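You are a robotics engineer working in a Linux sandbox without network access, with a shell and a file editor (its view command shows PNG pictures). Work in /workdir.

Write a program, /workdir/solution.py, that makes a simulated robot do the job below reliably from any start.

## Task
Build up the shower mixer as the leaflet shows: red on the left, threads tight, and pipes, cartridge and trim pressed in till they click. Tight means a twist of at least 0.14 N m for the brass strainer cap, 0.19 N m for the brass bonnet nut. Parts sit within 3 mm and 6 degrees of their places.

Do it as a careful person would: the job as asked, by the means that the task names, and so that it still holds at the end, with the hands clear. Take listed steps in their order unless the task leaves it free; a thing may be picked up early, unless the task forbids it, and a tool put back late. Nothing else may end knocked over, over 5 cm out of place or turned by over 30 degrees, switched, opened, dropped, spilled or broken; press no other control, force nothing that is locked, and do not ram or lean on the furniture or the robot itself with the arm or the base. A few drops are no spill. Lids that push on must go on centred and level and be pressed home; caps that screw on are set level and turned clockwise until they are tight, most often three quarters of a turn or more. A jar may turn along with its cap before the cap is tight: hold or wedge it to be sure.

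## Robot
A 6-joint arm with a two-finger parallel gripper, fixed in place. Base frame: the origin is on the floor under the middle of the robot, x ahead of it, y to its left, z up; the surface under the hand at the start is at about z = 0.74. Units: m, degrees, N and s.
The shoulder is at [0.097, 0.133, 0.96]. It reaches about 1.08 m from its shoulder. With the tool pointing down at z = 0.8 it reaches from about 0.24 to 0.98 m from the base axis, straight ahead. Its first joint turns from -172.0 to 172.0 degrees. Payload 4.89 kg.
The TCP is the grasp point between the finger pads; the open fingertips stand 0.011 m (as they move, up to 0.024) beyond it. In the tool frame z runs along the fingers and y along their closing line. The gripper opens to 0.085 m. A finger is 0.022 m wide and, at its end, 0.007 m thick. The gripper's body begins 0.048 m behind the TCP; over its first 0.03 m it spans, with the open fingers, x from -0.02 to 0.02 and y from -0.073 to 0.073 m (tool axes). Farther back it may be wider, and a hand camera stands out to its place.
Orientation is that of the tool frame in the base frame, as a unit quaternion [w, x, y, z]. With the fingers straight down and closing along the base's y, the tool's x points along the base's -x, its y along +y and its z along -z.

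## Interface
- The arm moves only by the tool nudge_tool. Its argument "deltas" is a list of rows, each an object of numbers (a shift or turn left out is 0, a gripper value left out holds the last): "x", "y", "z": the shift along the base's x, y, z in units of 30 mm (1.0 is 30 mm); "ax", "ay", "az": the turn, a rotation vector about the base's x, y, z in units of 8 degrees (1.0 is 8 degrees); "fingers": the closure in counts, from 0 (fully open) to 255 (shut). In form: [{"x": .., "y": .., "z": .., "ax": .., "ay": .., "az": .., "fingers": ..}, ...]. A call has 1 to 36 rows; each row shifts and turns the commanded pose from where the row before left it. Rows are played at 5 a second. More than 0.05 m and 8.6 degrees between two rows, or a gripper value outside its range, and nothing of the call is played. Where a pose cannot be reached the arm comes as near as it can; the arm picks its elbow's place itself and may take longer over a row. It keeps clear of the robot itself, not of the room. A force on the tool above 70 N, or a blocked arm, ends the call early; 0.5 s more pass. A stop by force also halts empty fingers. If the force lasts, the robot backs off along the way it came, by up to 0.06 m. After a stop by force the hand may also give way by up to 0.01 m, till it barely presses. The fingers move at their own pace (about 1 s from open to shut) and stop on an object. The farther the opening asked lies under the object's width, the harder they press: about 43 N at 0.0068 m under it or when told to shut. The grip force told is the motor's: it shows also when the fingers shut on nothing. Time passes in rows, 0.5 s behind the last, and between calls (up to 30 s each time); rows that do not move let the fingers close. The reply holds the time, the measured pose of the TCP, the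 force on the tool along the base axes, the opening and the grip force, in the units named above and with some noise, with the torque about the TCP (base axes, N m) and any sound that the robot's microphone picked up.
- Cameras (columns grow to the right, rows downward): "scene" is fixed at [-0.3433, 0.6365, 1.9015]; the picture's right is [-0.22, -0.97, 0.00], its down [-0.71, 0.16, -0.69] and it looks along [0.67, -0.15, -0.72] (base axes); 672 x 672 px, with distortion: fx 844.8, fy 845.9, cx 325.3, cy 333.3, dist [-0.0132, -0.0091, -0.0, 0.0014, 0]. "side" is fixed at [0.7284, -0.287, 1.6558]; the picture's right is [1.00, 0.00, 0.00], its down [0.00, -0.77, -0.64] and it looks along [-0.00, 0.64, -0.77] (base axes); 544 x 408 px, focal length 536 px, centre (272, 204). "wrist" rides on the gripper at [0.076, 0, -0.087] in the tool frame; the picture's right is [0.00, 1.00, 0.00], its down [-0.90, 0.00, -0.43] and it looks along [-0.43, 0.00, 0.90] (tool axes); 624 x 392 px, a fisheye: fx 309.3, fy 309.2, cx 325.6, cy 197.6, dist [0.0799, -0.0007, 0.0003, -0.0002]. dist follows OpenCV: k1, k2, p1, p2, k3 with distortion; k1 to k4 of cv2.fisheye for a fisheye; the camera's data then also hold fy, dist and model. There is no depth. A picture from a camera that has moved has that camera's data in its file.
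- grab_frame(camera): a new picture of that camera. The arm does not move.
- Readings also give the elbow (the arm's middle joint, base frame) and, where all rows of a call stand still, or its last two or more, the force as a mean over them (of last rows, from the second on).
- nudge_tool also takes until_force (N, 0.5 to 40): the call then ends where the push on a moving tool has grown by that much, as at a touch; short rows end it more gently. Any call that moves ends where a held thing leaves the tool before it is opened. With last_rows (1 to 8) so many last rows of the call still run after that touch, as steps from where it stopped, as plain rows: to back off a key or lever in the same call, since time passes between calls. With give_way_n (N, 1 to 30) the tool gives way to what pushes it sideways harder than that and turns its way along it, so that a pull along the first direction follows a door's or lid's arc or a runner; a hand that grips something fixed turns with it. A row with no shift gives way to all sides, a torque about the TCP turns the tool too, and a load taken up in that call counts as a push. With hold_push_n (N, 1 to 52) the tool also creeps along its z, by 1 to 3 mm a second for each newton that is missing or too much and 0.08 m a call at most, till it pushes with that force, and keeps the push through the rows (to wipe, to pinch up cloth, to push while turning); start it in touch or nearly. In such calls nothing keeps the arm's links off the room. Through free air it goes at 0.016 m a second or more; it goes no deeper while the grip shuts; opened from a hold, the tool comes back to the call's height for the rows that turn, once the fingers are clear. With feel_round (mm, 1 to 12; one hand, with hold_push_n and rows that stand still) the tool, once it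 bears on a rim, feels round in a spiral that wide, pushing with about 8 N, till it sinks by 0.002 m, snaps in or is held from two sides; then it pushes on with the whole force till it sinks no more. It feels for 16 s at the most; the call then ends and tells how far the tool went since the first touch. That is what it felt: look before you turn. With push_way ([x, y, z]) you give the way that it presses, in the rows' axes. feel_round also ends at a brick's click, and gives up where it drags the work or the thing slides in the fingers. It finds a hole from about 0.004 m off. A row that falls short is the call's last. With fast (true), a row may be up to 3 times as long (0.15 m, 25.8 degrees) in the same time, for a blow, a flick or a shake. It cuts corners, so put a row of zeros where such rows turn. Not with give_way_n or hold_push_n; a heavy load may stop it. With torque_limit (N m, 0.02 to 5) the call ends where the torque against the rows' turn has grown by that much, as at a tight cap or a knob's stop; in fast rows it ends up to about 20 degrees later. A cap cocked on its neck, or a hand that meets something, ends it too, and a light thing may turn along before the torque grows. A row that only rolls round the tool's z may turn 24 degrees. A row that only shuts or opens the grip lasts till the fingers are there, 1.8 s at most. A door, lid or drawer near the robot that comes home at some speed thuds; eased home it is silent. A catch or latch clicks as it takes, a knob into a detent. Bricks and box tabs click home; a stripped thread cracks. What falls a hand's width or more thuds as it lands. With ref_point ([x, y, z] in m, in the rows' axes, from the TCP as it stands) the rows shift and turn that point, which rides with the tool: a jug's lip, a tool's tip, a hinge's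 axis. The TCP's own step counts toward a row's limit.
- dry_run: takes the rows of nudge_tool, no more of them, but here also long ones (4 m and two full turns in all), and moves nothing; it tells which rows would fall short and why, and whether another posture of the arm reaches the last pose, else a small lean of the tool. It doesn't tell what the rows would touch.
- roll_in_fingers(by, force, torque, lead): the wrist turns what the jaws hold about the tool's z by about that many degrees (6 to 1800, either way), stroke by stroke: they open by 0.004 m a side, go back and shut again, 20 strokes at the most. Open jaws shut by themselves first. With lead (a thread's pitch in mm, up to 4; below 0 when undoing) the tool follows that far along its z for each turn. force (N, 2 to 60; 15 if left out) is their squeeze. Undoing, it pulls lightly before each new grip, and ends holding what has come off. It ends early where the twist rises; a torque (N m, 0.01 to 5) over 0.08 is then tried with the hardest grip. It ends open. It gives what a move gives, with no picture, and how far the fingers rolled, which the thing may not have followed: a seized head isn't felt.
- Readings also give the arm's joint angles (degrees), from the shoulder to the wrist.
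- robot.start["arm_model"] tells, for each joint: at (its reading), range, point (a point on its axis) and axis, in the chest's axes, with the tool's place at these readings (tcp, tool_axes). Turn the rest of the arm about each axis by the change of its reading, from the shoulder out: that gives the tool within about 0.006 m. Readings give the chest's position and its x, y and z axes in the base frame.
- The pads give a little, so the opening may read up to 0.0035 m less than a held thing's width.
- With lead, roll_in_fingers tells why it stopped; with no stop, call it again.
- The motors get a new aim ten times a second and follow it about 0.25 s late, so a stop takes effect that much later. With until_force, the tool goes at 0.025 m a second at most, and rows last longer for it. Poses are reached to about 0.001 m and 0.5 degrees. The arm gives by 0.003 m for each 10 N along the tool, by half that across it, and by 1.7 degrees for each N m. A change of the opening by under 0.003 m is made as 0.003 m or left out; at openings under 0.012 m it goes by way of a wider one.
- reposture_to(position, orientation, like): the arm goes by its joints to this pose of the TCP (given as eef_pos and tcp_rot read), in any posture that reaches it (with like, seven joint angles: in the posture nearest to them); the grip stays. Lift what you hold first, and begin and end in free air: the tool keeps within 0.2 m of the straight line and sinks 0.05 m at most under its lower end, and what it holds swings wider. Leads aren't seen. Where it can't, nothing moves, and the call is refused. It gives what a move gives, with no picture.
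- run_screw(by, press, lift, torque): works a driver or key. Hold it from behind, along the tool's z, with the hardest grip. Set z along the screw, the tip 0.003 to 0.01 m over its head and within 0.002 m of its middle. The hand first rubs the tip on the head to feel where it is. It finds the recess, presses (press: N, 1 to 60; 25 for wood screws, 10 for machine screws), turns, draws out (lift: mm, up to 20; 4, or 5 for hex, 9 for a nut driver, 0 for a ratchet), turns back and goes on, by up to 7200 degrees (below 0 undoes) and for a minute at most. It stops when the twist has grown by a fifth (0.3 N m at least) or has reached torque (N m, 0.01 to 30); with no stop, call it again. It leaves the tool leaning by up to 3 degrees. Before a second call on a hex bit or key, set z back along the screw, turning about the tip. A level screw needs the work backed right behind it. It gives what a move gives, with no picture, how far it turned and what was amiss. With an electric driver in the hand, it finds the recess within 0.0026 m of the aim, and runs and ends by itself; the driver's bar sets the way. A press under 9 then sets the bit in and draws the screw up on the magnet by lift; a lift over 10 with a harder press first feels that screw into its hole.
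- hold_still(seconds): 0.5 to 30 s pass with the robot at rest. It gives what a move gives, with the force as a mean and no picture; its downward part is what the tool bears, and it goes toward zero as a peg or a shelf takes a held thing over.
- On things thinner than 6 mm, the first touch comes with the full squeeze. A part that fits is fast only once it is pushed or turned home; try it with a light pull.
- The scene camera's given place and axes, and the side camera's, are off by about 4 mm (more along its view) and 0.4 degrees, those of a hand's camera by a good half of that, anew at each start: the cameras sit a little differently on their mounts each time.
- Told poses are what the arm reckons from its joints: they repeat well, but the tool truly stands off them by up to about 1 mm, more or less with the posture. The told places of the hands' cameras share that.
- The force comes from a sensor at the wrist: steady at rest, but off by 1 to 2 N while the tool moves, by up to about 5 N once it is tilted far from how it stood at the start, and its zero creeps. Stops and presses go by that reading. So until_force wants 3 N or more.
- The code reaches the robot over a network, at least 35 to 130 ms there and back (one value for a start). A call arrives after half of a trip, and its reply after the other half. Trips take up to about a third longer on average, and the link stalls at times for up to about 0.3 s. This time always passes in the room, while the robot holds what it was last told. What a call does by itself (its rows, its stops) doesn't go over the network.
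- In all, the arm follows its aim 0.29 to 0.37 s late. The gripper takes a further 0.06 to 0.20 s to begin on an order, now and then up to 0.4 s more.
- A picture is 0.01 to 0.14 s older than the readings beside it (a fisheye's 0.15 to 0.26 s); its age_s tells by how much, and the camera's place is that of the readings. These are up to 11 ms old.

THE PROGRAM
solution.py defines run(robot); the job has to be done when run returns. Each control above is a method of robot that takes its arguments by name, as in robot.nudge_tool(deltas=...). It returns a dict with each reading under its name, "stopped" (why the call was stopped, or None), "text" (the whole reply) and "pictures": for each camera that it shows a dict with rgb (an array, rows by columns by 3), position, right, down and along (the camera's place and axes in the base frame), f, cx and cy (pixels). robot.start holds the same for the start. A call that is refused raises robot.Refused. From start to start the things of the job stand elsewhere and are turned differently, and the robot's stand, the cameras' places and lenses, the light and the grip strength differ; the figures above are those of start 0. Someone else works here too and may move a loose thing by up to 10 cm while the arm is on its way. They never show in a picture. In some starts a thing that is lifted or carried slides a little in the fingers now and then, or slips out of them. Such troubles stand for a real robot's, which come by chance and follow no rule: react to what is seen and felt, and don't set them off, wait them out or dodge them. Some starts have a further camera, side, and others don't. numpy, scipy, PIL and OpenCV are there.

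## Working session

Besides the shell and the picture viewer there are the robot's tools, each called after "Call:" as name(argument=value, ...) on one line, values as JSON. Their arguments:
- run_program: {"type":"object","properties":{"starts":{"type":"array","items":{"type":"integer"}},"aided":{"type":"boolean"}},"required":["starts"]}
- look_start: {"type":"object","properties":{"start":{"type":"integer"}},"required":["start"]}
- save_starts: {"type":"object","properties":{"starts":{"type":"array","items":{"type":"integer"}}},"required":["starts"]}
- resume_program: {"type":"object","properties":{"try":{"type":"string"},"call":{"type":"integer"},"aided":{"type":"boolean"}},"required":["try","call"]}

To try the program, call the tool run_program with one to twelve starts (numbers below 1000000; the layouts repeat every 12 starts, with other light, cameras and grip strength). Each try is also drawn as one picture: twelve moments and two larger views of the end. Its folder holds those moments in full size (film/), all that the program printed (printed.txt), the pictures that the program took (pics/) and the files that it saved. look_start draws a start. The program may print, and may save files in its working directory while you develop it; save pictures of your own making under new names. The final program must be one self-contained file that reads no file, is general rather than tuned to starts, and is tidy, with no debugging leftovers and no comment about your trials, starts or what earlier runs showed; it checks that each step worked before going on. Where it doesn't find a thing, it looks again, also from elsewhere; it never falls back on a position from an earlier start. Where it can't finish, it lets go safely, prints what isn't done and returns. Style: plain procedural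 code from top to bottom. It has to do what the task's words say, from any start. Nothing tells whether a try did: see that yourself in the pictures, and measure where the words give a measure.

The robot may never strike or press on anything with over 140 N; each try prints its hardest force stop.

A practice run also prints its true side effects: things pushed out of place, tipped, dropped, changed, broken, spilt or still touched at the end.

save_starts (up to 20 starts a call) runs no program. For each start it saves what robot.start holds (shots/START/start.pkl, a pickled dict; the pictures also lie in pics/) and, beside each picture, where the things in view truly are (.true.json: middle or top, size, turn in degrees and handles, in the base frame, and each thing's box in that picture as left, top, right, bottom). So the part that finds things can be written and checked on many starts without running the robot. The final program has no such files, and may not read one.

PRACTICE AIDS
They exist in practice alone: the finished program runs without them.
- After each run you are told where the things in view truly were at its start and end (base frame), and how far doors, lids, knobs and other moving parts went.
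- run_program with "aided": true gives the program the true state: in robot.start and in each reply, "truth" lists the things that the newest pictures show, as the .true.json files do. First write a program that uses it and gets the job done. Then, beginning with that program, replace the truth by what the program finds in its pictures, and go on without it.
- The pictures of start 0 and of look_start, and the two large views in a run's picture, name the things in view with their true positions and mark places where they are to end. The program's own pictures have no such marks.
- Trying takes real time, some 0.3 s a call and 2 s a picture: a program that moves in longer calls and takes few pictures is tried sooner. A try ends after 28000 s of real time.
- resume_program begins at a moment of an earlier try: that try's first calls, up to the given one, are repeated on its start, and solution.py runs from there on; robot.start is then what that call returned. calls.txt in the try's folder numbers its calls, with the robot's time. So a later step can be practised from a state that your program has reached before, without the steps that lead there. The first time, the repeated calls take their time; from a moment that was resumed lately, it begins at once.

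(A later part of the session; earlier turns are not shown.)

```bash
cd /workdir; cat dev/e_world.py
```

```text
# The table. WORLD holds the poses of the body and the leaflet, and the loose and the fitted parts with theirs.
# A loose part is "sure" once it is known which way up it rests.

WORLD = {"body": None, "leaflet": None, "plate's rest": [], "loose": [], "fitted": [], "steps": [],
         "last places": {}, "false finds": [], "failed holds": [], "in doubt": True}
CELL, MAP_CORNER, MAP_SHAPE = 0.001, np.array([-0.5, -1.2]), (2400, 1900)


def solids_of(parts):
    return [apply(part["pose"], solid) for part in parts for solid in BULK[part["name"]]]


def middle_of(part):
    return apply(part["pose"], centre_of(part["name"]))


def bottom_of(part):
    return np.vstack(solids_of([part]))[:, 2].min()


def gap(a, b):
    """The level distance of two points."""
    return math.hypot(*(a - b)[:2])


def is_standing(part):
    return tilt_of(part["pose"]) < 25 or part["name"] == "plate"


def drop_from_list(part):
    WORLD["loose"] = [other for other in WORLD["loose"] if other is not part]


def mixer_solids():
    fixed = CASTING + POSTS + [solid for _, solid in LABELS]
    return [apply(WORLD["body"], solid) for solid in fixed] + solids_of(WORLD["fitted"])


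def obstacles(*leaving_out):
    leaflet = [] if WORLD["leaflet"] is None else [apply(WORLD["leaflet"], solid) for solid in LEAFLET]
    loose = [part for part in WORLD["loose"] if not any(part is other for other in leaving_out)]
    return [apply(WORLD["body"], BLOCK)] + mixer_solids() + leaflet + solids_of(loose)


def cells(points):
    return np.clip((points[..., :2] - MAP_CORNER) / CELL, 0, np.subtract(MAP_SHAPE[::-1], 1)).round().astype(np.int32)


def relief(solids, margin):
    """Two maps: how high and how low these solids reach, each grown by the margin."""
    maps = np.full((2, *MAP_SHAPE), TABLE - MM, np.float32)
    for layer, sign in zip(maps, (1, -1)):
        for solid in sorted(solids, key=lambda points: np.max(sign * points[:, 2])):
            corners, level = cv2.convexHull(cells(solid)), sign * (np.max(sign * solid[:, 2]) + margin)
            cv2.fillConvexPoly(layer, corners, level)
            cv2.polylines(layer, [corners], True, level, max(2 * round(margin / CELL), 1))
    return maps


def sunk(points, heights):
    """How far the deepest of the points lies under the top of things; less than zero where all are above."""
    at = cells(points)
    return np.max(heights[0, at[..., 1], at[..., 0]] - points[..., 2])


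def struck(points, heights):
    """The share of the points that lie in something. Those under an overhang are free."""
    at, z = cells(points), points[..., 2]
    top, underside = heights[:, at[..., 1], at[..., 0]]
    return np.mean((z < top) & (z > underside) | (z < TABLE - MM))


def load_points(opening):
    """The hand and what it holds, in the tool's frame."""
    part, hand = ARM["held"], hand_points(round(opening, 3))
    return np.vstack([hand, apply(part["grip"], cloud(BULK[part["name"]]))]) if part else hand


def route(start, goal):
    """Places from start to goal. With a part in the hand they bend round other things, and keep in from the edges."""
    t = np.linspace(0, 1, 60)[:, None]
    straight, aside = start + t * (goal - start), heading(bearing(goal - start) + 90)
    if not ARM["held"]:
        return straight
    heights = relief(obstacles(), radius_of(ARM["held"]["name"]))[0] - TABLE

    def risk(curve):
        (x, y, _), out = apply(np.linalg.inv(WORLD["body"]), curve).T, np.hypot(*(curve - ARM["base"]).T[:2])
        at_edge = (abs(x) > 0.52) | (y < -0.28) | (out < 0.42) | (out > 0.88)
        weights = 1 + 150 * heights[tuple(cells(curve).T[::-1])] + 8 * at_edge
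        return np.linalg.norm(np.diff(curve, axis=0), axis=1) @ weights[1:]

    bends = itertools.product(np.linspace(-0.2, 0.2, 21), np.linspace(-0.08, 0.08, 9))
    return min((straight + aside * (a * np.sin(np.pi * t) + b * np.sin(2 * np.pi * t)) for a, b in bends), key=risk)


def travel(goal, opening=None):
    """Goes to the goal just over everything in the way; lower and slower with a part in the hand."""
    start, (margin, stride) = ARM["aim"], (0.014, 0.024) if ARM["held"] else (0.025, 0.048)
    points = np.vstack([load_points(ARM["reply"]["opening"]), load_points(opening or ARM["reply"]["opening"])])
    curve, ends = route(start[:3, 3], goal[:3, 3]), [np.r_[m[:3, 2], roll_of(m)] for m in (start, goal)]
    way = np.r_[0, np.cumsum(np.linalg.norm(np.diff(curve, axis=0), axis=1) + 1e-9)]
    count = 2 + int(max(abs(ends[1][3] - ends[0][3]) / 7.5, way[-1] / (0.8 * stride), apart(start, goal)[1] / 7))
    places = np.column_stack([np.interp(np.linspace(0, way[-1], count), way, column) for column in curve.T])
    marks = [within_reach(rolled(place, v[:3], v[3])) for place, v in zip(places, np.linspace(*ends, count))]
    floor = np.maximum(relief(obstacles(), margin), TABLE + 0.8 * margin)
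    needs = np.array([m[2, 3] + max(sunk(np.vstack([apply(m, points), arm_points(m)]), floor), 0) for m in marks])
    steps = np.arange(count)
    levels = np.max(needs - 0.022 * np.maximum(abs(steps[:, None] - steps) - 1, 0), 1)
    marks = [start] + [within_reach(pose(at_height(m[:3, 3], z), m[:3, :3])) for m, z in zip(marks, levels)] + [goal]
    path = [m for a, b in zip(marks, marks[1:]) for m in line(a, b, stride, 8.4)]
    if not follow(path + [goal] * 2, opening=opening):
        raise Setback("the arm was stopped on its way")


def view_pose(target, height, roll, slant=14):
    """A tool pose from which the camera, this high over the target, sees it at this slant."""
    z, sight = -UP, turn(ACROSS, -slant)[:, 2]
    for _ in range(40):
        tool = rolled(target, z, roll)
        along = tool[:3, :3] @ sight
        tool = shifted(tool, along * height / along[2] - tool[:3, :3] @ NOMINAL_MOUNT[:3, 3])
        if spare_reach(tool) > 0.01 or z[2] > -0.75:
            break
        z = unit(z - 0.03 * easier(target))
    return tool


def look_from(tool):
    """Takes a picture from this pose, or from over it where something is in the way."""
    points = np.vstack([apply(tool, hand_points(FULL_OPEN)), arm_points(tool)])
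    travel(within_reach(shifted(tool, UP * max(sunk(points, relief(obstacles(), 0.025)), 0))), FULL_OPEN)
    return take_picture()


def look_round(spot, height, slant):
    """Pictures of a spot from four sides."""
    rolls = sorted((-135, -45, 45, 135), key=lambda roll: roll * -np.sign(roll_of(ARM["aim"]) or 1))
    return [look_from(view_pose(spot, height, roll, slant)) for roll in rolls]


def measure_body(guess):
    """Looks into the body from four sides, which tells its pose and how the camera sits on the hand."""
    WORLD["body"] = guess
    pics = [look_from(pose(guess[:3, 3] + 0.16 * UP, frame(guess[:3, :3] @ heading(side), -UP)))
            for side in (150, -130, -50, 30)]
    body = match(new_plan(pics, guess, 0.14, 0.11), "ports", [twist(yaw) for yaw in range(-8, 9)])[0][1]
    looks = LOOKS["ports"] + [("dark", post) for post in POSTS]
    found = fit_outline(pics, looks, body, (5, 5, 0, 0, 0, 3), (8, 5, 3, 2, 1.5), mount=NOMINAL_MOUNT)
    if found["quality"] > 0.35:
        WORLD["body"], ARM["mount"] = found["pose"], found["mount"]
    return found["quality"] > 0.35


def find_body():
    pics = [prepared(pic) for camera, pic in ARM["robot"].start["pictures"].items() if camera == "scene"]
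    for attempt in range(3):
        plan = new_plan(pics, pose((0.5, 0, TABLE)), 0.55, 0.8, 0.004)
        if measure_body(match(plan, "body", [twist(yaw) for yaw in range(0, 360, 4)])[0][1]):
            return True
        pics = [look_from(view_pose(at_height(0.65 * heading(side), TABLE), 0.5, 30 * attempt))
                for side in (-30, 0, 30, 60, 90)]
    return False


def edges_of(name):
    return [(None, solid) for solid in BULK[name] + RIMS.get(name, [])]


def refine(part, pics, reaches=(5, 3, 2, 1.5)):
    """Fits a resting part's outline to the pictures. Tells which share of the outline was seen."""
    name, tilt = part["name"], tilt_of(part["pose"])
    has_yaw = name in ("cap", "plate", "lever") or 25 < tilt < 155
    slack = (3, 3, *((4, 4, 4) if name == "plate" else (0.5 * (tilt > 25), 0, 0)), 4 * has_yaw)
    if name in ("sleeve", "lever") and not is_standing(part):
        found = fit_outline(pics, edges_of(name), part["pose"], slack, reaches, BULK[name])
    else:
        found = fit_outline(pics, looks_of(name, part["pose"]), part["pose"], slack, reaches)
        if found["quality"] > 0.25 and name == "lever":
            found = fit_outline(pics, edges_of(name), found["pose"], (2, 2, 0, 0, 0, 3), (4, 3, 2), BULK[name])
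    if found["quality"] > 0.25:
        part["pose"] = found["pose"]
    return found["quality"]


def way_of(name):
    return next(step["way"] for step in WORLD["steps"] if step["name"] == name)


def set_pose(part, where):
    """A pipe's ends look alike: it is taken to lie the way round in which it is fitted, till it fails to click."""
    reverse = "pipe" in part["name"] and where[:3, 2] @ way_of(part["name"]) < 0
    part["pose"] = where @ END_FOR_END if reverse else where


def make_sure(part, where, pics):
    """Notes the pose that close pictures show, turned so that the marks of a cartridge or plate are in place."""
    set_pose(part, where)
    if part["name"] == "cartridge" and is_standing(part):
        refine(part, pics)
    if part["name"] in ("cartridge", "plate") and is_standing(part):
        part["pose"] = part["pose"] @ twist(skew_of(part["name"], part["pose"], pics))
    part["sure"] = True


def is_still_there(part, plan):
    name = part["name"]
    stance = resting(name, plan["origin"][:3, :3].T @ part["pose"][:3, :3])
    return any(score > 0.5 * par_of(name, stance) and gap(apply(where, centre_of(name)), middle_of(part)) < 0.008
               for score, where in match(plan, name, [stance], 6))


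def identify(pics, wanted, least):
    """Finds the wanted parts: the best matches first, and no doubtful one where another thing is."""
    pics, first = [without(pic, mixer_solids()) for pic in pics], WORLD["leaflet"] is None
    plans, wanted = [new_plan(pics, WORLD["body"], 0.62, 0.35)], list(wanted)
    for part in [part for part in WORLD["loose"] if not is_still_there(part, plans[0])]:
        WORLD["last places"][part["name"]] = middle_of(part)
        drop_from_list(part)
    if first:
        behind = new_plan(pics, WORLD["body"] @ pose((0, 0.25, 0)), 0.4, 0.15)
        WORLD["leaflet"] = match(behind, "leaflet", [twist(yaw) for yaw in range(-20, 21, 2)])[0][1]
    else:
        known = solids_of(WORLD["loose"]) + [apply(WORLD["leaflet"], solid) for solid in LEAFLET]
        pics = [without(pic, known) for pic in pics]
        plans = [new_plan(pics, WORLD["body"], 0.62, 0.35),
                 new_plan(pics, shifted(WORLD["body"], BLOCK[-1, 2] * UP), *BLOCK[-1, :2])]
    for part in WORLD["loose"]:
        wanted.remove(part["name"])
    found = []
    for name, plan in itertools.product(sorted(set(wanted)), plans):
        options = [stance for tilt in TILTS[name][:1 if first else None] for stance in stances(name, tilt)]
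        for score, where in match(plan, name, options, 8):
            part = {"name": name, "pose": where, "sure": first}
            doubts = sum(other == name and gap(place, middle_of(part)) < 0.02 for other, place in WORLD["false finds"])
            found.append((score / par_of(name, where) - 0.3 * doubts, part))
    for rating, part in sorted(found, key=lambda entry: -entry[0]):
        name, middle = part["name"], middle_of(part)
        taken = any(gap(middle, middle_of(other)) < 0.012 for other in WORLD["loose"])
        if name not in wanted or rating < least or taken:
            continue
        if rating < 0.85 and sunk(at_height(middle, bottom_of(part) + 0.01), relief(obstacles(), 0.004)) > 0:
            continue
        showing = [pic for pic in pics if sample(pic["clear"], project(pic, [[middle]]))[0, 0] > 0.5]
        refine(part, sorted(showing, key=lambda pic: np.linalg.norm(pic["position"] - middle))[:4] or pics)
        set_pose(part, part["pose"])
        wanted.remove(name)
        WORLD["loose"].append(part)
    return wanted


def find_perched(name, spot):
    """Seeks a part near a spot by its edges, also on top of something or leaning on it. Tells whether it is there."""
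    pics, fits = look_round(at_height(spot, TABLE + 0.08), 0.25, 25), []
    plan = new_plan(pics, pose(at_height(spot, TABLE)), 0.14, 0.14)
    tops = relief(obstacles(), 0.002)[0][tuple(cells(plan["places"]).T[::-1])].T - TABLE
    for tilt in range(0, 80, 7) if name == "plate" else TILTS[name]:
        for guess in trace(plan, name, stances(name, tilt), tops)[:3]:
            fits.append(fit_outline(pics, edges_of(name), guess, (4, 4, 4, 10, 10, 10), (9, 6, 4, 2), BULK[name]))
    found, part = max(fits, key=merit), {"name": name, "perched": True}
    if merit(found) > 45:
        make_sure(part, found["pose"], pics)
        WORLD["loose"].append(part)
    return merit(found) > 45


def survey():
    """Looks the table over for the parts not yet fitted, and again from elsewhere as long as one is missing."""
    wanted, mixer = [step["name"] for step in WORLD["steps"][len(WORLD["fitted"]):]], WORLD["body"][:3, 3]
    for roll, least, places in ((0, 0.5, WORLD["last places"]), (60, 0.45, {}), (-60, 0.4, WORLD["last places"])):
        pics = [look_from(view_pose(apply(WORLD["body"], (x, y, 0)), 0.38, roll))
                for k, y in enumerate((-0.22, 0, 0.2)) for x in (-0.42, -0.14, 0.14, 0.42)[::(-1) ** k]]
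        if all([find_perched(name, places.get(name, mixer)) for name in identify(pics, wanted, least)]):
            break
    WORLD["in doubt"] = False
    plates = [part["pose"][:3, 3] for part in WORLD["loose"] if part["name"] == "plate"]
    WORLD["plate's rest"] = WORLD["plate's rest"] or plates


def merit(found):
    return found["hits"] - 0.35 * found["points"]


def best_rest(name, pics, spot):
    """Tries a part in every stance round a spot. Tells the fit whose edges are best borne out by the pictures."""
    plan, fits = new_plan(pics, pose(spot), 0.1, 0.1), []
    for tilt in TILTS[name]:
        options, size = stances(name, tilt), 2 if name == "cap" and tilt != 90 else 4
        for k in range(0, len(options), size):
            guess = match(plan, name, options[k:k + size], within=0.03)[0][1]
            fits.append(fit_outline(pics, edges_of(name), guess, (4, 4, 0, 0, 0, 10), (9, 6, 4, 2), BULK[name]))
    fits.sort(key=merit)
    leaning = [fit_outline(pics, edges_of(name), found["pose"], (4, 4, 4, 10, 10, 10), (9, 6, 4, 2), BULK[name])
               for found in fits[-4:]]
    return max(fits[-1], *leaning, key=lambda found: merit(found) + 0.15 * found["points"] * (found is fits[-1]))


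def examine(part):
    """Looks at a part closely from four sides, to make sure that it is there and to tell how it rests."""
    name, middle = part["name"], middle_of(part)
    pics = [without(pic, mixer_solids()) for pic in look_round(middle, 0.17, 30)]
    on_block = np.all(abs(apply(np.linalg.inv(WORLD["body"]), middle)[:2]) < BLOCK[-1, :2])
    found = best_rest(name, pics, at_height(middle, TABLE + on_block * BLOCK[-1, 2]))
    if found["quality"] < 0.4:
        drop_from_list(part)
        WORLD["false finds"].append((name, middle))
        WORLD["in doubt"] = True
        return
    make_sure(part, found["pose"], pics)
```

```bash
cd /workdir; cat dev/a_geo.py dev/b_parts.py
```

```text
import functools
import itertools
import math

import cv2
import numpy as np
from scipy.spatial import ConvexHull
from scipy.spatial.transform import Rotation

MM = 0.001
TABLE = 0.74
UP = np.array([0.0, 0.0, 1.0])
ACROSS = np.array([0.0, 1.0, 0.0])


def unit(v):
    v = np.asarray(v, float)
    return v / np.linalg.norm(v, axis=-1, keepdims=True)


def wrap(angle, period=360.0):
    return (angle + period / 2) % period - period / 2


def heading(angle):
    a = math.radians(angle)
    return np.array([math.cos(a), math.sin(a), 0.0])


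def bearing(v):
    return math.degrees(math.atan2(v[1], v[0]))


def turn(axis, angle):
    return Rotation.from_rotvec(unit(axis) * math.radians(angle)).as_matrix()


def rotvec(rot):
    return np.degrees(Rotation.from_matrix(rot).as_rotvec())


def at_height(p, z):
    return np.array([p[0], p[1], z])


def pose(place=(0, 0, 0), axes=None):
    """The 4 x 4 matrix of a place and of axes (as columns)."""
    m = np.eye(4)
    m[:3, 3] = place
    if axes is not None:
        m[:3, :3] = axes
    return m


def upright(place, yaw):
    return pose(place, turn(UP, yaw))


def twist(angle):
    return upright((0, 0, 0), angle)


def apply(m, points):
    return np.asarray(points, float) @ m[:3, :3].T + m[:3, 3]


def shifted(m, shift):
    return pose(m[:3, 3] + shift, m[:3, :3])


def changed(m, change):
    """A pose shifted by change[:3] and turned about its own origin by the rotation vector change[3:]."""
    return pose(m[:3, 3] + change[:3], Rotation.from_rotvec(change[3:], degrees=True).as_matrix() @ m[:3, :3])


def frame(x, z):
    """Axes with the given z, and with x as near to the given one as can be."""
    z = unit(z)
    x = unit(x - z * (x @ z))
    return np.column_stack([x, np.cross(z, x), z])


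def camera_axes(pic):
    u, _, vt = np.linalg.svd(np.array([pic["right"], pic["down"], pic["along"]], float))
    return u @ vt


def project(pic, points):
    """Pixels of points given in the base frame."""
    p = (np.asarray(points, float) - pic["position"]) @ camera_axes(pic).T
    k = pic.get("dist")
    if pic.get("model") == "fisheye":
        r = np.maximum(np.hypot(p[..., 0], p[..., 1]), 1e-9)
        t = np.arctan2(r, p[..., 2])
        t2 = t * t
        s = t * (1 + t2 * (k[0] + t2 * (k[1] + t2 * (k[2] + t2 * k[3])))) / r
        s = np.where(t < 1.5, s, 10 / r)
        x, y = p[..., 0] * s, p[..., 1] * s
    else:
        z = np.maximum(p[..., 2], 1e-3)
        x, y = np.clip(p[..., 0] / z, -1.2, 1.2), np.clip(p[..., 1] / z, -1.2, 1.2)
        if k is not None:
            r2 = x * x + y * y
            s = 1 + r2 * (k[0] + r2 * (k[1] + r2 * k[4]))
            x, y = (x * s + 2 * k[2] * x * y + k[3] * (r2 + 2 * x * x),
                    y * s + k[2] * (r2 + 2 * y * y) + 2 * k[3] * x * y)
    return np.stack([pic["cx"] + pic["f"] * x, pic["cy"] + pic.get("fy", pic["f"]) * y], -1)


# Shapes: convex solids, each a set of points, measured in millimetres from the middle of the part's foot.
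# The body's x points to its cold side and its y to the back.

def disc(radius, z, x=0, y=0, n=48):
    a = np.arange(n) * 2 * math.pi / n
    return np.column_stack([x + radius * np.cos(a), y + radius * np.sin(a), np.full(n, z)]) * MM


def drum(*profile, x=0, y=0, n=48):
    return np.vstack([disc(radius, z, x, y, n) for radius, z in profile])


def box(xs, ys, zs):
    return np.array([(x, y, z) for x in xs for y in ys for z in zs]) * MM


def tube(radius, half_length, yaw):
    return drum((radius, -half_length), (radius, half_length), n=12) @ frame(UP, heading(yaw)).T + INLET_HEIGHT * UP


INLET_HEIGHT = 0.0563
BLOCK = box((-110, 110), (-70, 70), (0, 38.4))
LABELS = [("red", box((-79, -57), (-57, -35), [38.4])), ("blue", box((57, 79), (-57, -35), [38.4]))]
POSTS = [drum((4, 46), (4, 107.1), x=x, y=y, n=24) for x in (-34, 34) for y in (-44, 44)]
CASTING = [tube(13.5, 128, 0), tube(14, 68, 90), box((-42, 42), (-52, 52), (38, 43)),
           drum((23, 40), (23, 88), (18.5, 105), n=12)] + [drum((14, 40), (14, 82), x=x, n=12) for x in (-66, 66)]
LEAFLET = [box((-210, 210), (14.1 * k, 193), (0, 26.5 * (k + 1))) for k in range(10)]

# The room that each part takes up.
PIPE = drum((7.5, 0), (7.5, 90))
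BULK = {
    "strainer": [drum((7.5, 0), (7.5, 40))],
    "cap": [drum((17.4, 0), (17.4, 23.5), (15, 26), n=6) @ turn(UP, 30)],
    "red pipe": [PIPE],
    "blue pipe": [PIPE],
    "cartridge": [drum((12, 0), (13.4, 1.5), (13.4, 50)), drum((8.5, 50), (8.5, 87)), drum((4.7, 87), (4.7, 106))],
    "nut": [drum((21.7, 0), (21.7, 16.5), (20.2, 18))],
    "ring": [drum((15, 0), (15, 12))],
    "sleeve": [drum((25, 0), (25, 60))],
    "plate": [drum((28, 0), (28, 20)), drum((85, 0), (85, 2), (28, 7))],
    "lever": [drum((21, 0), (21, 26), (17.5, 30)), box((21, 85), (-5.5, 5.5), (17, 24))],
    "button": [drum((13, 7), (13, 14.5), (11.5, 16)), drum((7.5, 0), (7.5, 7))],
}

# What the cameras see of each thing as it usually rests: solids with their tints.
LOOKS = {
    "body": [("brass", box((-126, 126), (-14, 14), [56]))] + LABELS,
    "ports": [("dark", disc(13.6, 105)), ("dark", disc(7.6, 82.1, -66)), ("dark", disc(7.6, 82.1, 66))] + LABELS,
    "leaflet": [("grey", box((-210, 210), (0, 12), [8]))],
    "strainer": [("white", drum((7.5, 30), (7.5, 40)))],
    "cap": [("brass", BULK["cap"][0])],
    "red pipe": [("red", PIPE)],
    "blue pipe": [("blue", PIPE)],
    "cartridge": list(zip(("white", "grey", "brass"), BULK["cartridge"])),
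    "nut": [("brass", BULK["nut"][0])],
    "ring": [("red", BULK["ring"][0])],
    "sleeve": [("grey", disc(25, 60)), ("dark", disc(22.5, 60))],
    "plate": [("grey", disc(85, 2)), ("red", disc(11, 5, -57)), ("blue", disc(11, 5, 57))],
    "lever": [("grey", drum((21, 25), (17.5, 30))), ("grey", box((21, 85), (-5.5, 5.5), (19, 23)))],
    "button": [("grey", BULK["button"][0])],
}
FALLEN_LOOKS = {
    "strainer": [("grey", BULK["strainer"][0])] + LOOKS["strainer"],
    "sleeve": [("chrome", drum((22.5, 0), (22.5, 60)))],
    "lever": [("chrome", solid) for solid in BULK["lever"]],
    "button": [("grey", solid) for solid in BULK["button"]],
}
# Edges within a part's outline that tell its two ends apart.
RIMS = {"strainer": [disc(7.5, 30)], "cap": [disc(12, 0)], "nut": [disc(10, 18), disc(18.5, 0)],
        "lever": [disc(8, 30), disc(17.5, 30), disc(5, 0), disc(21, 0)], "button": [disc(7.5, 0)]}
HOLES = {"nut": 10, "ring": 8.5, "sleeve": 22.5, "plate": 28, "lever": 8}

# Points on what tells which way a part is turned: the cartridge's blue stripe, the plate's dots, the lever's arm.
STRIPE = box([13.5], np.linspace(-1.2, 1.2, 5), range(20, 38, 3))
DOTS = [("red", disc(10, 5, -57)), ("blue", disc(10, 5, 57))]
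HANDLE = box(range(28, 80, 2), [0], [23])
END_FOR_END = pose((0, 0, 0.09), turn((1, 0, 0), 180))

# The tilts at which each part can rest, the usual one first, and the score that a clear sight of it gets on the map.
TILTS = {"strainer": (0, 90, 180), "cap": (0, 90, 180), "red pipe": (90,), "blue pipe": (90,), "cartridge": (90, 0),
         "nut": (0, 90, 180), "ring": (0, 90), "sleeve": (0, 90), "plate": (0,), "lever": (0, 90, -90, 180),
         "button": (0, 45, 90, 180)}
PAR = {"strainer": 0.78, "cap": 0.68, "red pipe": 0.82, "blue pipe": 0.82, "cartridge": 0.62, "nut": 0.68, "ring": 0.68,
       "sleeve": 0.3, "plate": 0.6, "lever": 0.5, "button": 0.82}
FALLEN_PAR = {"cartridge": 0.4, "sleeve": 0.52, "lever": 0.6}


def tilt_of(where):
    return math.degrees(math.acos(np.clip(where[2, 2], -1, 1)))


def looks_of(name, where):
    return FALLEN_LOOKS[name] if name in FALLEN_LOOKS and tilt_of(where) > 25 else LOOKS[name]


def par_of(name, where):
    return FALLEN_PAR.get(name, PAR[name]) if abs(tilt_of(where) - TILTS[name][0]) > 25 else PAR[name]


def centre_of(name):
    """The point half way up a part's axis."""
    return np.vstack(BULK[name])[:, 2].max() / 2 * UP


def radius_of(name):
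    return np.linalg.norm(np.vstack(BULK[name]) - centre_of(name), axis=1).max()


def resting(name, axes):
    """The pose in which a part with these axes rests on the level z = 0, with its centre over the origin."""
    return pose(at_height(-axes @ centre_of(name), -np.min(np.vstack(BULK[name]) @ axes[2])), axes)


def stances(name, tilt):
    """The poses in which a part can rest at this tilt, turned every way."""
    axes = turn(ACROSS, tilt)
    if name == "lever":
        axes = turn(ACROSS, 10 * (abs(tilt) == 90)) @ turn((1, 0, 0), tilt)
    if tilt % 180:
        period = 180 if name in ("red pipe", "blue pipe", "ring", "sleeve") else 360
    else:
        period = {"cap": 60, "plate": 360, "lever": 360}.get(name, 1)
    return [resting(name, turn(UP, yaw) @ axes) for yaw in range(0, period, 6)]


def wire_of(name):
    """Points along a part's rims, and along the edges of the lever's arm."""
    rims = [solid[::len(solid) // 40 + 1] for solid in BULK[name] + RIMS.get(name, [])]
    return np.vstack(rims + [box(range(29, 80, 8), (-5.5, 5.5), (17, 24))] * (name == "lever"))


def cloud(solids, step=0.006):
    """Points that fill the solids."""
    points = list(solids)
    for solid in solids:
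        ticks = [np.linspace(low, high, 2 + int((high - low) / step)) for low, high in zip(solid.min(0), solid.max(0))]
        grid = np.stack(np.meshgrid(*ticks), -1).reshape(-1, 3)
        faces = ConvexHull(solid).equations
        points.append(grid[np.max(grid @ faces[:, :3].T + faces[:, 3], 1) < 1e-6])
    return np.vstack(points)
```

```bash
cd /workdir; cat dev/c_vis.py; cat dev/lib.py
```

```text
# Seeing. A picture is a camera's reply, with its tints and a mask of the pixels that are clear to use.

LENS_AXES = frame(np.array([0.0, 1.0, 0.0]), [-0.4305, 0, 0.9026])
NOMINAL_MOUNT = pose([0.076, 0, -0.087], LENS_AXES)
LEAST_CONTRAST = 0.035


def ramp(v, zero, one):
    return np.clip((v - zero) / (one - zero), 0, 1)


def prepared(pic):
    """Rates each pixel's colour against that of the table's wood, which takes out the light and the colour cast."""
    pic = dict(pic, clear=np.pad(np.ones(np.subtract(pic["rgb"].shape[:2], 6), np.float32), 3))
    pic["smooth"] = cv2.GaussianBlur(pic["rgb"].astype(np.float32), (0, 0), 0.6)
    logs = np.log(pic["smooth"] + 10)
    a, b, light = logs[..., 0] - logs[..., 1], logs[..., 2] - logs[..., 1], logs.mean(-1)
    wood = (a > 0.1) & (a < 0.5) & (b < -0.2) & (b > -0.6) & (light > 4.2)
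    a, b, light = (v - np.median(v[wood]) for v in (a, b, light))
    blue = ramp(b, 0.55, 0.8)
    grey = ramp(b, 0.1, 0.22) * ramp(a, 0.03, -0.06) * (1 - blue)
    brass, dark = ramp(b, -0.2, -0.4), ramp(light, -0.5, -1.3)
    slopes = [cv2.Sobel(np.log(pic["smooth"] + 30), -1, *way) for way in ((1, 0), (0, 1))]
    edge = ramp(np.sqrt(np.square(slopes).sum(0).mean(-1)), 0.08, 0.48)
    pic["tints"] = {
        "edge": cv2.GaussianBlur(edge, (0, 0), 1) - cv2.GaussianBlur(edge, (0, 0), 5),
        "brass": brass,
        "red": ramp(a, 0.25, 0.5) * ramp(b, -0.15, 0.05),
        "blue": blue,
        "grey": grey,
        "white": grey * ramp(light, -0.15, 0.1),
        "dark": dark,
        "chrome": np.maximum(grey, ramp(light, -0.7, -1.1) * (1 - brass) * (1 - blue)),
    }
    return pic


def mounted(pic, mount):
    """The picture with its camera placed by the tool's pose and the camera's mount."""
    m = pic["tool"] @ mount
    return dict(pic, position=m[:3, 3], right=m[:3, 0], down=m[:3, 1], along=m[:3, 2])


def sample(image, pixels):
    px = np.asarray(pixels, np.float32)
    return cv2.remap(image, px[..., 0], px[..., 1], cv2.INTER_LINEAR)


def outline(pic, solid):
    """Points along the outline of a convex solid as the camera sees it, with their outward normals in the picture."""
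    sight = solid - pic["position"]
    local = sight @ frame(pic["right"], sight.mean(0))
    corners = solid[cv2.convexHull((local[:, :2] / local[:, 2:]).astype(np.float32), returnPoints=False)[:, 0]]
    corners = np.vstack([corners, corners[:1]])
    way = np.r_[0, np.cumsum(np.linalg.norm(np.diff(project(pic, corners), axis=0), axis=1))]
    at = np.linspace(0, way[-1], int(np.clip(way[-1] / 3, 8, 200)) + 1)[:-1] + 0.7
    points, ahead = (np.column_stack([np.interp(s, way, c, period=way[-1]) for c in corners.T]) for s in (at, at + 0.3))
    px = project(pic, points)
    normals = unit(project(pic, ahead) - px + 1e-9)[:, ::-1] * (1, -1)
    return points, normals * np.sign(np.sum(normals * (px - px.mean(0))))


def find_edges(pic, px, normals, tint, reach):
    """Seeks along each normal for the sharpest edge that has the tint on its inner side, or for any clear edge."""
    steps = np.arange(-reach - 2.5, reach + 2.6, 0.5)
    line = px[:, None] + normals[:, None] * steps[:, None]
    sideways = normals[:, None, ::-1] * (1, -1)
    colour = sum(sample(pic["smooth"], line + k * sideways) for k in (-1, 0, 1)) / 3
    slope = np.linalg.norm(colour[:, 2:] - colour[:, :-2], axis=-1)[:, 3:-3]
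    before, here, after = slope[:, :-2], slope[:, 1:-1], slope[:, 2:]
    if tint:
        inside = sample(pic["tints"][tint], line)
        fall = (inside[:, :-8] - inside[:, 8:])[:, 1:-1]
    else:
        fall = 1.0 * (here > LEAST_CONTRAST * (np.linalg.norm(colour, axis=-1)[:, 5:-5] + 40))
    merit = np.sqrt(here) * fall * ((here >= before) & (here >= after) & (here > 3) & (fall > 0.15))
    pick = np.arange(len(px)), merit.argmax(1)
    bend = np.minimum(before[pick] - 2 * here[pick] + after[pick], -1e-6)
    offset = steps[5:-5][pick[1]] + 0.25 * (before[pick] - after[pick]) / bend
    return px + normals * offset[:, None], merit[pick] > 0


def hidden(points, eye, hulls):
    """Which of the points lie behind one of the hulls, as seen from the eye."""
    between = points[:, None] + unit(eye - points)[:, None] * np.array([[2], [4], [7], [11], [17], [26]]) * MM
    inside = [np.max(between @ faces[:, :3].T + faces[:, 3], -1) < -0.0004 for faces in hulls]
    return np.any(inside, (0, 2)) if hulls else np.zeros(len(points), bool)


def fit_outline(pics, looks, guess, slack, reaches=(5, 3, 2, 1.5), bulk=(), mount=None):
    """Shifts and turns a pose, within the slack (mm, degrees), until the outlines lie on edges in the pictures.

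    Tells the pose, the share of the outline's points that lie on edges, and their number. Given the camera's mount,
    it corrects that too.
    """
    slack = np.r_[np.multiply(slack[:3], MM), slack[3:], [0] * 6 if mount is None else [0.003] * 3 + [0.5] * 3]
    free, hulls = slack > 0, [ConvexHull(solid).equations for solid in bulk]

    def unpack(x):
        change = np.zeros(12)
        change[free] = x * slack[free]
        if mount is None:
            return changed(guess, change[:6]), None, pics
        new_mount = changed(mount, change[6:])
        return changed(guess, change[:6]), new_mount, [mounted(pic, new_mount) for pic in pics]

    def misses(x):
        where, _, views = unpack(x)
        return np.concatenate([np.sum((project(view, apply(where, points)) - edges) * normals, 1)
                               for view, (points, edges, normals) in zip(views, matches)])

    x = np.zeros(free.sum())
    for reach in reaches:
        where, _, views = unpack(x)
        matches, in_sight, back = [], 0, np.linalg.inv(where)
        for view in views:
            found = []
            for tint, solid in looks:
                points, normals = outline(view, apply(where, solid))
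                px, points = project(view, points), apply(back, points)
                edges, ok = find_edges(view, px, normals, tint, reach)
                seen = sample(view["clear"], px[None])[0] > 0.99
                seen &= ~hidden(points, apply(back, view["position"]), hulls)
                in_sight += seen.sum()
                found.append((points[ok & seen], edges[ok & seen], normals[ok & seen]))
            matches.append([np.vstack(column) for column in zip(*found)])
        for _ in range(4):
            miss = misses(x)
            slopes = np.column_stack([(misses(x + 0.001 * e) - miss) / 0.001 for e in np.eye(len(x))])
            weight = 1 / (1 + (3 * miss / reach) ** 2)
            x = x - np.linalg.solve(slopes.T * weight @ slopes + np.eye(len(x)), slopes.T * weight @ miss + x)
    (where, new_mount, _), hits = unpack(x), np.sum(abs(misses(x)) < 0.8)
    return {"pose": where, "quality": hits / max(in_sight, 30), "hits": hits, "points": in_sight, "mount": new_mount}


def marks_seen(name, poses, pic):
    """How clearly the picture shows the part's marks where each of these poses would have them."""
    def seen(image, points):
        return sample(image, project(pic, [apply(where, points) for where in poses]))

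    if name == "plate":
        return np.mean([seen(pic["tints"][tint], dot) for tint, dot in DOTS], (0, 2))
    light = np.log(pic["smooth"][..., 0] + 30)
    if name == "lever":
        bevels = [seen(light, HANDLE + 0.0054 * out) - seen(light, HANDLE + 0.003 * out) for out in (ACROSS, -ACROSS)]
        return np.median(bevels, 2).min(0)
    rims = [seen(light, STRIPE @ turn(UP, 18 * side)) - seen(light, STRIPE @ turn(UP, 6 * side)) for side in (1, -1)]
    facing = [where[:3, 0] @ heading(bearing(pic["position"] - where[:3, 3])) > 0.5 for where in poses]
    return np.mean(rims, 2).min(0) * facing


def skew_of(name, where, pics):
    """By how many degrees the pictures show the cartridge, the plate or the lever to be turned from this pose."""
    yaws = np.arange(-180, 180, 0.5)
    scores = sum(marks_seen(name, [where @ twist(yaw) for yaw in yaws], pic) for pic in pics)
    best = yaws[scores.argmax()]
    weights = np.maximum(scores - 0.7 * scores.max(), 0) * (abs(wrap(yaws - best)) < 15)
    return best + np.average(wrap(yaws - best), weights=weights) if scores.max() > 0.14 else 0


def without(pic, solids):
    """The picture with the pixels that these solids cover left out."""
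    clear = pic["clear"].copy()
    for solid in solids:
        if np.all(unit(solid - pic["position"]) @ pic["along"] > 0.1):
            cv2.fillPoly(clear, [project(pic, outline(pic, solid)[0]).round().astype(np.int32)], 0)
    return dict(pic, clear=cv2.erode(clear, np.ones((3, 3), np.uint8)))


def new_plan(pics, origin, half_x, half_y, cell=0.002):
    """A map of the surface round the origin, on which the pictures are laid level by level."""
    xs, ys = (np.arange(-round(half / cell), round(half / cell) + 1) * cell for half in (half_x, half_y))
    places = apply(origin, np.dstack(np.meshgrid(xs, ys, [0.0], indexing="ij")))
    return {"pics": pics, "origin": origin, "cell": cell, "places": places, "levels": {}}


def plan_view(plan, tint, height):
    """A tint on a level, seen from above: the mean over the pictures. What lies on that level comes out sharp."""
    level = round(height / 0.004) * 0.004
    if level not in plan["levels"]:
        points, total, weights = plan["places"] + level * UP, 0, 1e-3
        for pic in plan["pics"]:
            px, sight = project(pic, points), points - pic["position"]
            weight = (sample(pic["clear"], px) * (sight[..., 2] ** 2 / np.sum(sight ** 2, -1)) ** 2).astype(np.float32)
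            total, weights = total + weight * np.array([sample(t, px) for t in pic["tints"].values()]), weights + weight
        plan["levels"][level] = dict(zip(plan["pics"][0]["tints"], total / weights))
    return plan["levels"][level][tint]


def stencil(solid, hole, cell):
    """Weights that take the mean inside a solid's footprint, less the mean over a band round it."""
    fine, middle = cell / 3, int((abs(solid[:, :2]).max() + 0.008) / cell) * 3 + 4
    inside = np.zeros((2 * middle + 1,) * 2, np.uint8)
    cv2.fillConvexPoly(inside, cv2.convexHull((solid[:, 1::-1] / fine + middle).round().astype(np.int32)), 1)
    if hole:
        cv2.circle(inside, (middle, middle), round(hole / fine), 0, -1)
    gap = cv2.distanceTransform(1 - inside, cv2.DIST_L2, 5) * fine
    band = (gap > 0.002) & (gap < 0.006)
    weights = (inside / inside.sum() - band / band.sum()).astype(np.float32)
    return 9 * cv2.resize(weights, None, fx=1 / 3, fy=1 / 3, interpolation=cv2.INTER_AREA)


def match(plan, name, options, count=1, within=math.inf):
    """The best places on the map for a thing in any of these stances, as pairs of a score (0 to 1) and a pose."""
    best, which = np.full(plan["places"].shape[:2], -1.0), 0
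    for k, stance in enumerate(options):
        scores = []
        for tint, solid in looks_of(name, stance):
            solid = apply(stance, solid)
            flat_top = abs(stance[2, 2]) > 0.9 and np.ptp(solid[:, 2]) < 0.032
            view = plan_view(plan, tint, solid[:, 2].max() if flat_top else solid[:, 2].mean())
            hole = HOLES.get(name, 0) * MM * (stance[2, 2] > 0.9 and not scores)
            scores.append(cv2.filter2D(view, -1, stencil(solid, hole, plan["cell"])))
        score = (np.mean(scores, 0) + np.min(scores, 0)) / 2
        best, which = np.maximum(best, score), np.where(score > best, k, which)
    found = []
    best[np.linalg.norm(plan["places"] - plan["origin"][:3, 3], axis=-1) > within] = -1
    for _ in range(count):
        at = np.unravel_index(best.argmax(), best.shape)
        found.append((best[at], pose(plan["places"][at], plan["origin"][:3, :3]) @ options[which[at]]))
        best[np.linalg.norm(plan["places"] - plan["places"][at], axis=-1) < 0.014] = -1
    return found


def trace(plan, name, options, tops):
    """For each stance, the pose in which a part's edges best meet those seen. It has to rest on the tops of things."""
    levels, rim = np.arange(0, 0.18, 0.004)[:, None, None], round(radius_of(name) / plan["cell"]) + 1
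    edges = np.array([plan_view(plan, "edge", level) for level in levels.flat]) * (levels > tops)
    edges = np.pad(edges.astype(np.float32), ((0, 2 * rim), (rim, rim), (rim, rim)))
    borne, found = levels < cv2.dilate(tops, np.ones((11, 11))) + 0.004, []
    for stance in options:
        offsets = (apply(stance, wire_of(name)) / (plan["cell"], plan["cell"], 0.004)).round().astype(int)
        score = borne * sum(edges[k:, rim + i:, rim + j:][tuple(map(slice, borne.shape))] for i, j, k in offsets)
        k, i, j = np.unravel_index(score.argmax(), score.shape)
        found.append((score.max(), shifted(stance, plan["places"][i, j] + levels.flat[k] * UP)))
    return [where for _, where in sorted(found, key=lambda entry: -entry[0])]
from util import *
for _f in ('b_parts.py','c_vis.py','d_arm.py','e_world.py','f_handle.py','g_fit.py'): exec(open('/workdir/dev/'+_f).read())
def old(run,n,mount=NOMINAL_MOUNT):
    p=pickle.load(open(glob.glob(f'/workdir/runs/{run:03d}_*/{n}.pkl')[0],'rb'))
    if 'tool' not in p: p['tool']=pose(p['p'],camera_axes(p).T@LENS_AXES.T)
    if 'clear' not in p:
        p['clear']=np.zeros(p['rgb'].shape[:2],np.float32);p['clear'][2:-2,2:-2]=1
        p['clear'][243:,:222]=0;p['clear'][243:,425:]=0
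    return mounted(add_tints(p),mount)
def draw(p,solids,T,r=None,size=500,col=(0,255,0)):
    px=np.vstack([project(p,outline(p,apply(T,s))[0]) for t,s in solids])
    c=(px.min(0)+px.max(0))/2;r=r or (px.max(0)-px.min(0)).max()/2+10;s=size/2/r
    im=crop(p,c,r,s)
    for u in (px-c+r)*s: cv2.circle(im,tuple(int(round(v)) for v in u),1,col,-1)
    return im

def rundir(run): return glob.glob(f'/workdir/runs/{run:03d}_*')[0]
def wp(run,n):
    p=pickle.load(open(f'{rundir(run)}/w{n:04d}.pkl','rb'))
    p['rgb']=cv2.imdecode(np.frombuffer(p.pop('png'),np.uint8),1)
    p=prepared(p);return without(p,[apply(p['tool'],s) for s in finger_solids(p['opening'])])
def wps(run): return sorted(int(f[-8:-4]) for f in glob.glob(rundir(run)+'/w*.pkl'))
def wq(d,n):
    p=pickle.load(open(f'/workdir/runs/{d}/w{n:04d}.pkl','rb'))
    p['rgb']=cv2.imdecode(np.frombuffer(p.pop('png'),np.uint8),1)
    p=prepared(p);return without(p,[apply(p['tool'],s) for s in finger_solids(p['opening'])])
def wqs(d): return sorted(int(f[-8:-4]) for f in glob.glob(f'/workdir/runs/{d}/w*.pkl'))
import re
def body_of(d):
    for l in open(f'/workdir/runs/{d}/log.txt'):
        if ' body ' in l:
            v=[float(x) for x in re.findall(r'-?\d+\.?\d*',l.split('body')[1])]
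            return upright(v[:3],v[3])
HEIGHT = {"strainer": 40, "cap": 26, "nut": 18, "ring": 12, "sleeve": 60, "plate": 20, "lever": 30, "button": 16, "red pipe": 90, "blue pipe": 90, "cartridge": 106}
def true_poses(name,tr):
    out = []
    for o in tr:
        if o["name"].endswith(name.split()[-1]) and (" " not in name or o["name"].startswith(name.split()[0])):
            R = turn(UP, o["yaw"])
            if name == "lever": R = turn(UP, o["yaw"] - 90)
            if name == "cartridge": R = turn(UP, o["yaw"] + 90)
            if o["tilt"] > 60: R = frame(heading(o["yaw"]), heading(o["yaw"] + 90))
            c = np.array([{"lever": 32, "cartridge": 2}.get(name, 0), 0, HEIGHT[name] / 2]) * MM
            T = pose(np.array(o["centre"]) - R @ c, R)
            if o["tilt"] < 3 and T[2, 3] < 0.742: T[2, 3] = TABLE
            out.append(T)
    return out
def all_truth(P):
    seen={}
    for p in P:
        for o in p['truth'] or []: seen[(o['name'],tuple(np.round(o['centre'],2)))]=o
    return list(seen.values())
class _R: pass
def rebuild(d,upto,nfit):
    """WORLD and ARM as in run d with the 4 pictures up to call upto"""
    r=_R();r.start=start(int(d.split('start')[1])%12);ARM['held']=None;connect(r)
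    P=[wq(d,n) for n in [k for k in wqs(d) if k<=upto][-4:]]
    WORLD['body']=P[0]['body'];ARM['mount']=P[0]['mount'];WORLD['steps']=list_steps(WORLD['body']);WORLD['fitted']=WORLD['steps'][:nfit]
    W=pickle.load(open(f"/tmp/world{12+int(d.split('start')[1])%12}.pkl",'rb'))
    WORLD['leaflet']=W['leaflet'];WORLD["plate's rest"]=W.get("plate's rest",[]);WORLD['loose']=[];WORLD['failed holds']=[];WORLD['false finds']=[]
    return P
def B(p): return np.round(1000*apply(np.linalg.inv(WORLD['body']),p)).astype(int).tolist()
def why(part):
    maps=[relief(obstacles(part),m) for m in MARGINS];op=WIDTHS[part['name']]*MM+PLAY
    for c,h,*_ in holds(part):
        t=part['pose']@h;hand=apply(t,hand_points(round(op,3)))
        print(round(c,1),'z',(t[:3,2]@WORLD['body'][:3,:3]).round(2),'crowd',crowding(t,op,maps),'spare',round(min(spare_reach(t),spare_reach(t@STAND_OFF)),3),'roll',round(roll_of(t)),'low',round((hand[:,2].min()-TABLE)*1000,1),'arm',round(sunk(arm_points(t),maps[-1]),3),'struck',struck(hand,maps[0])>0)
```

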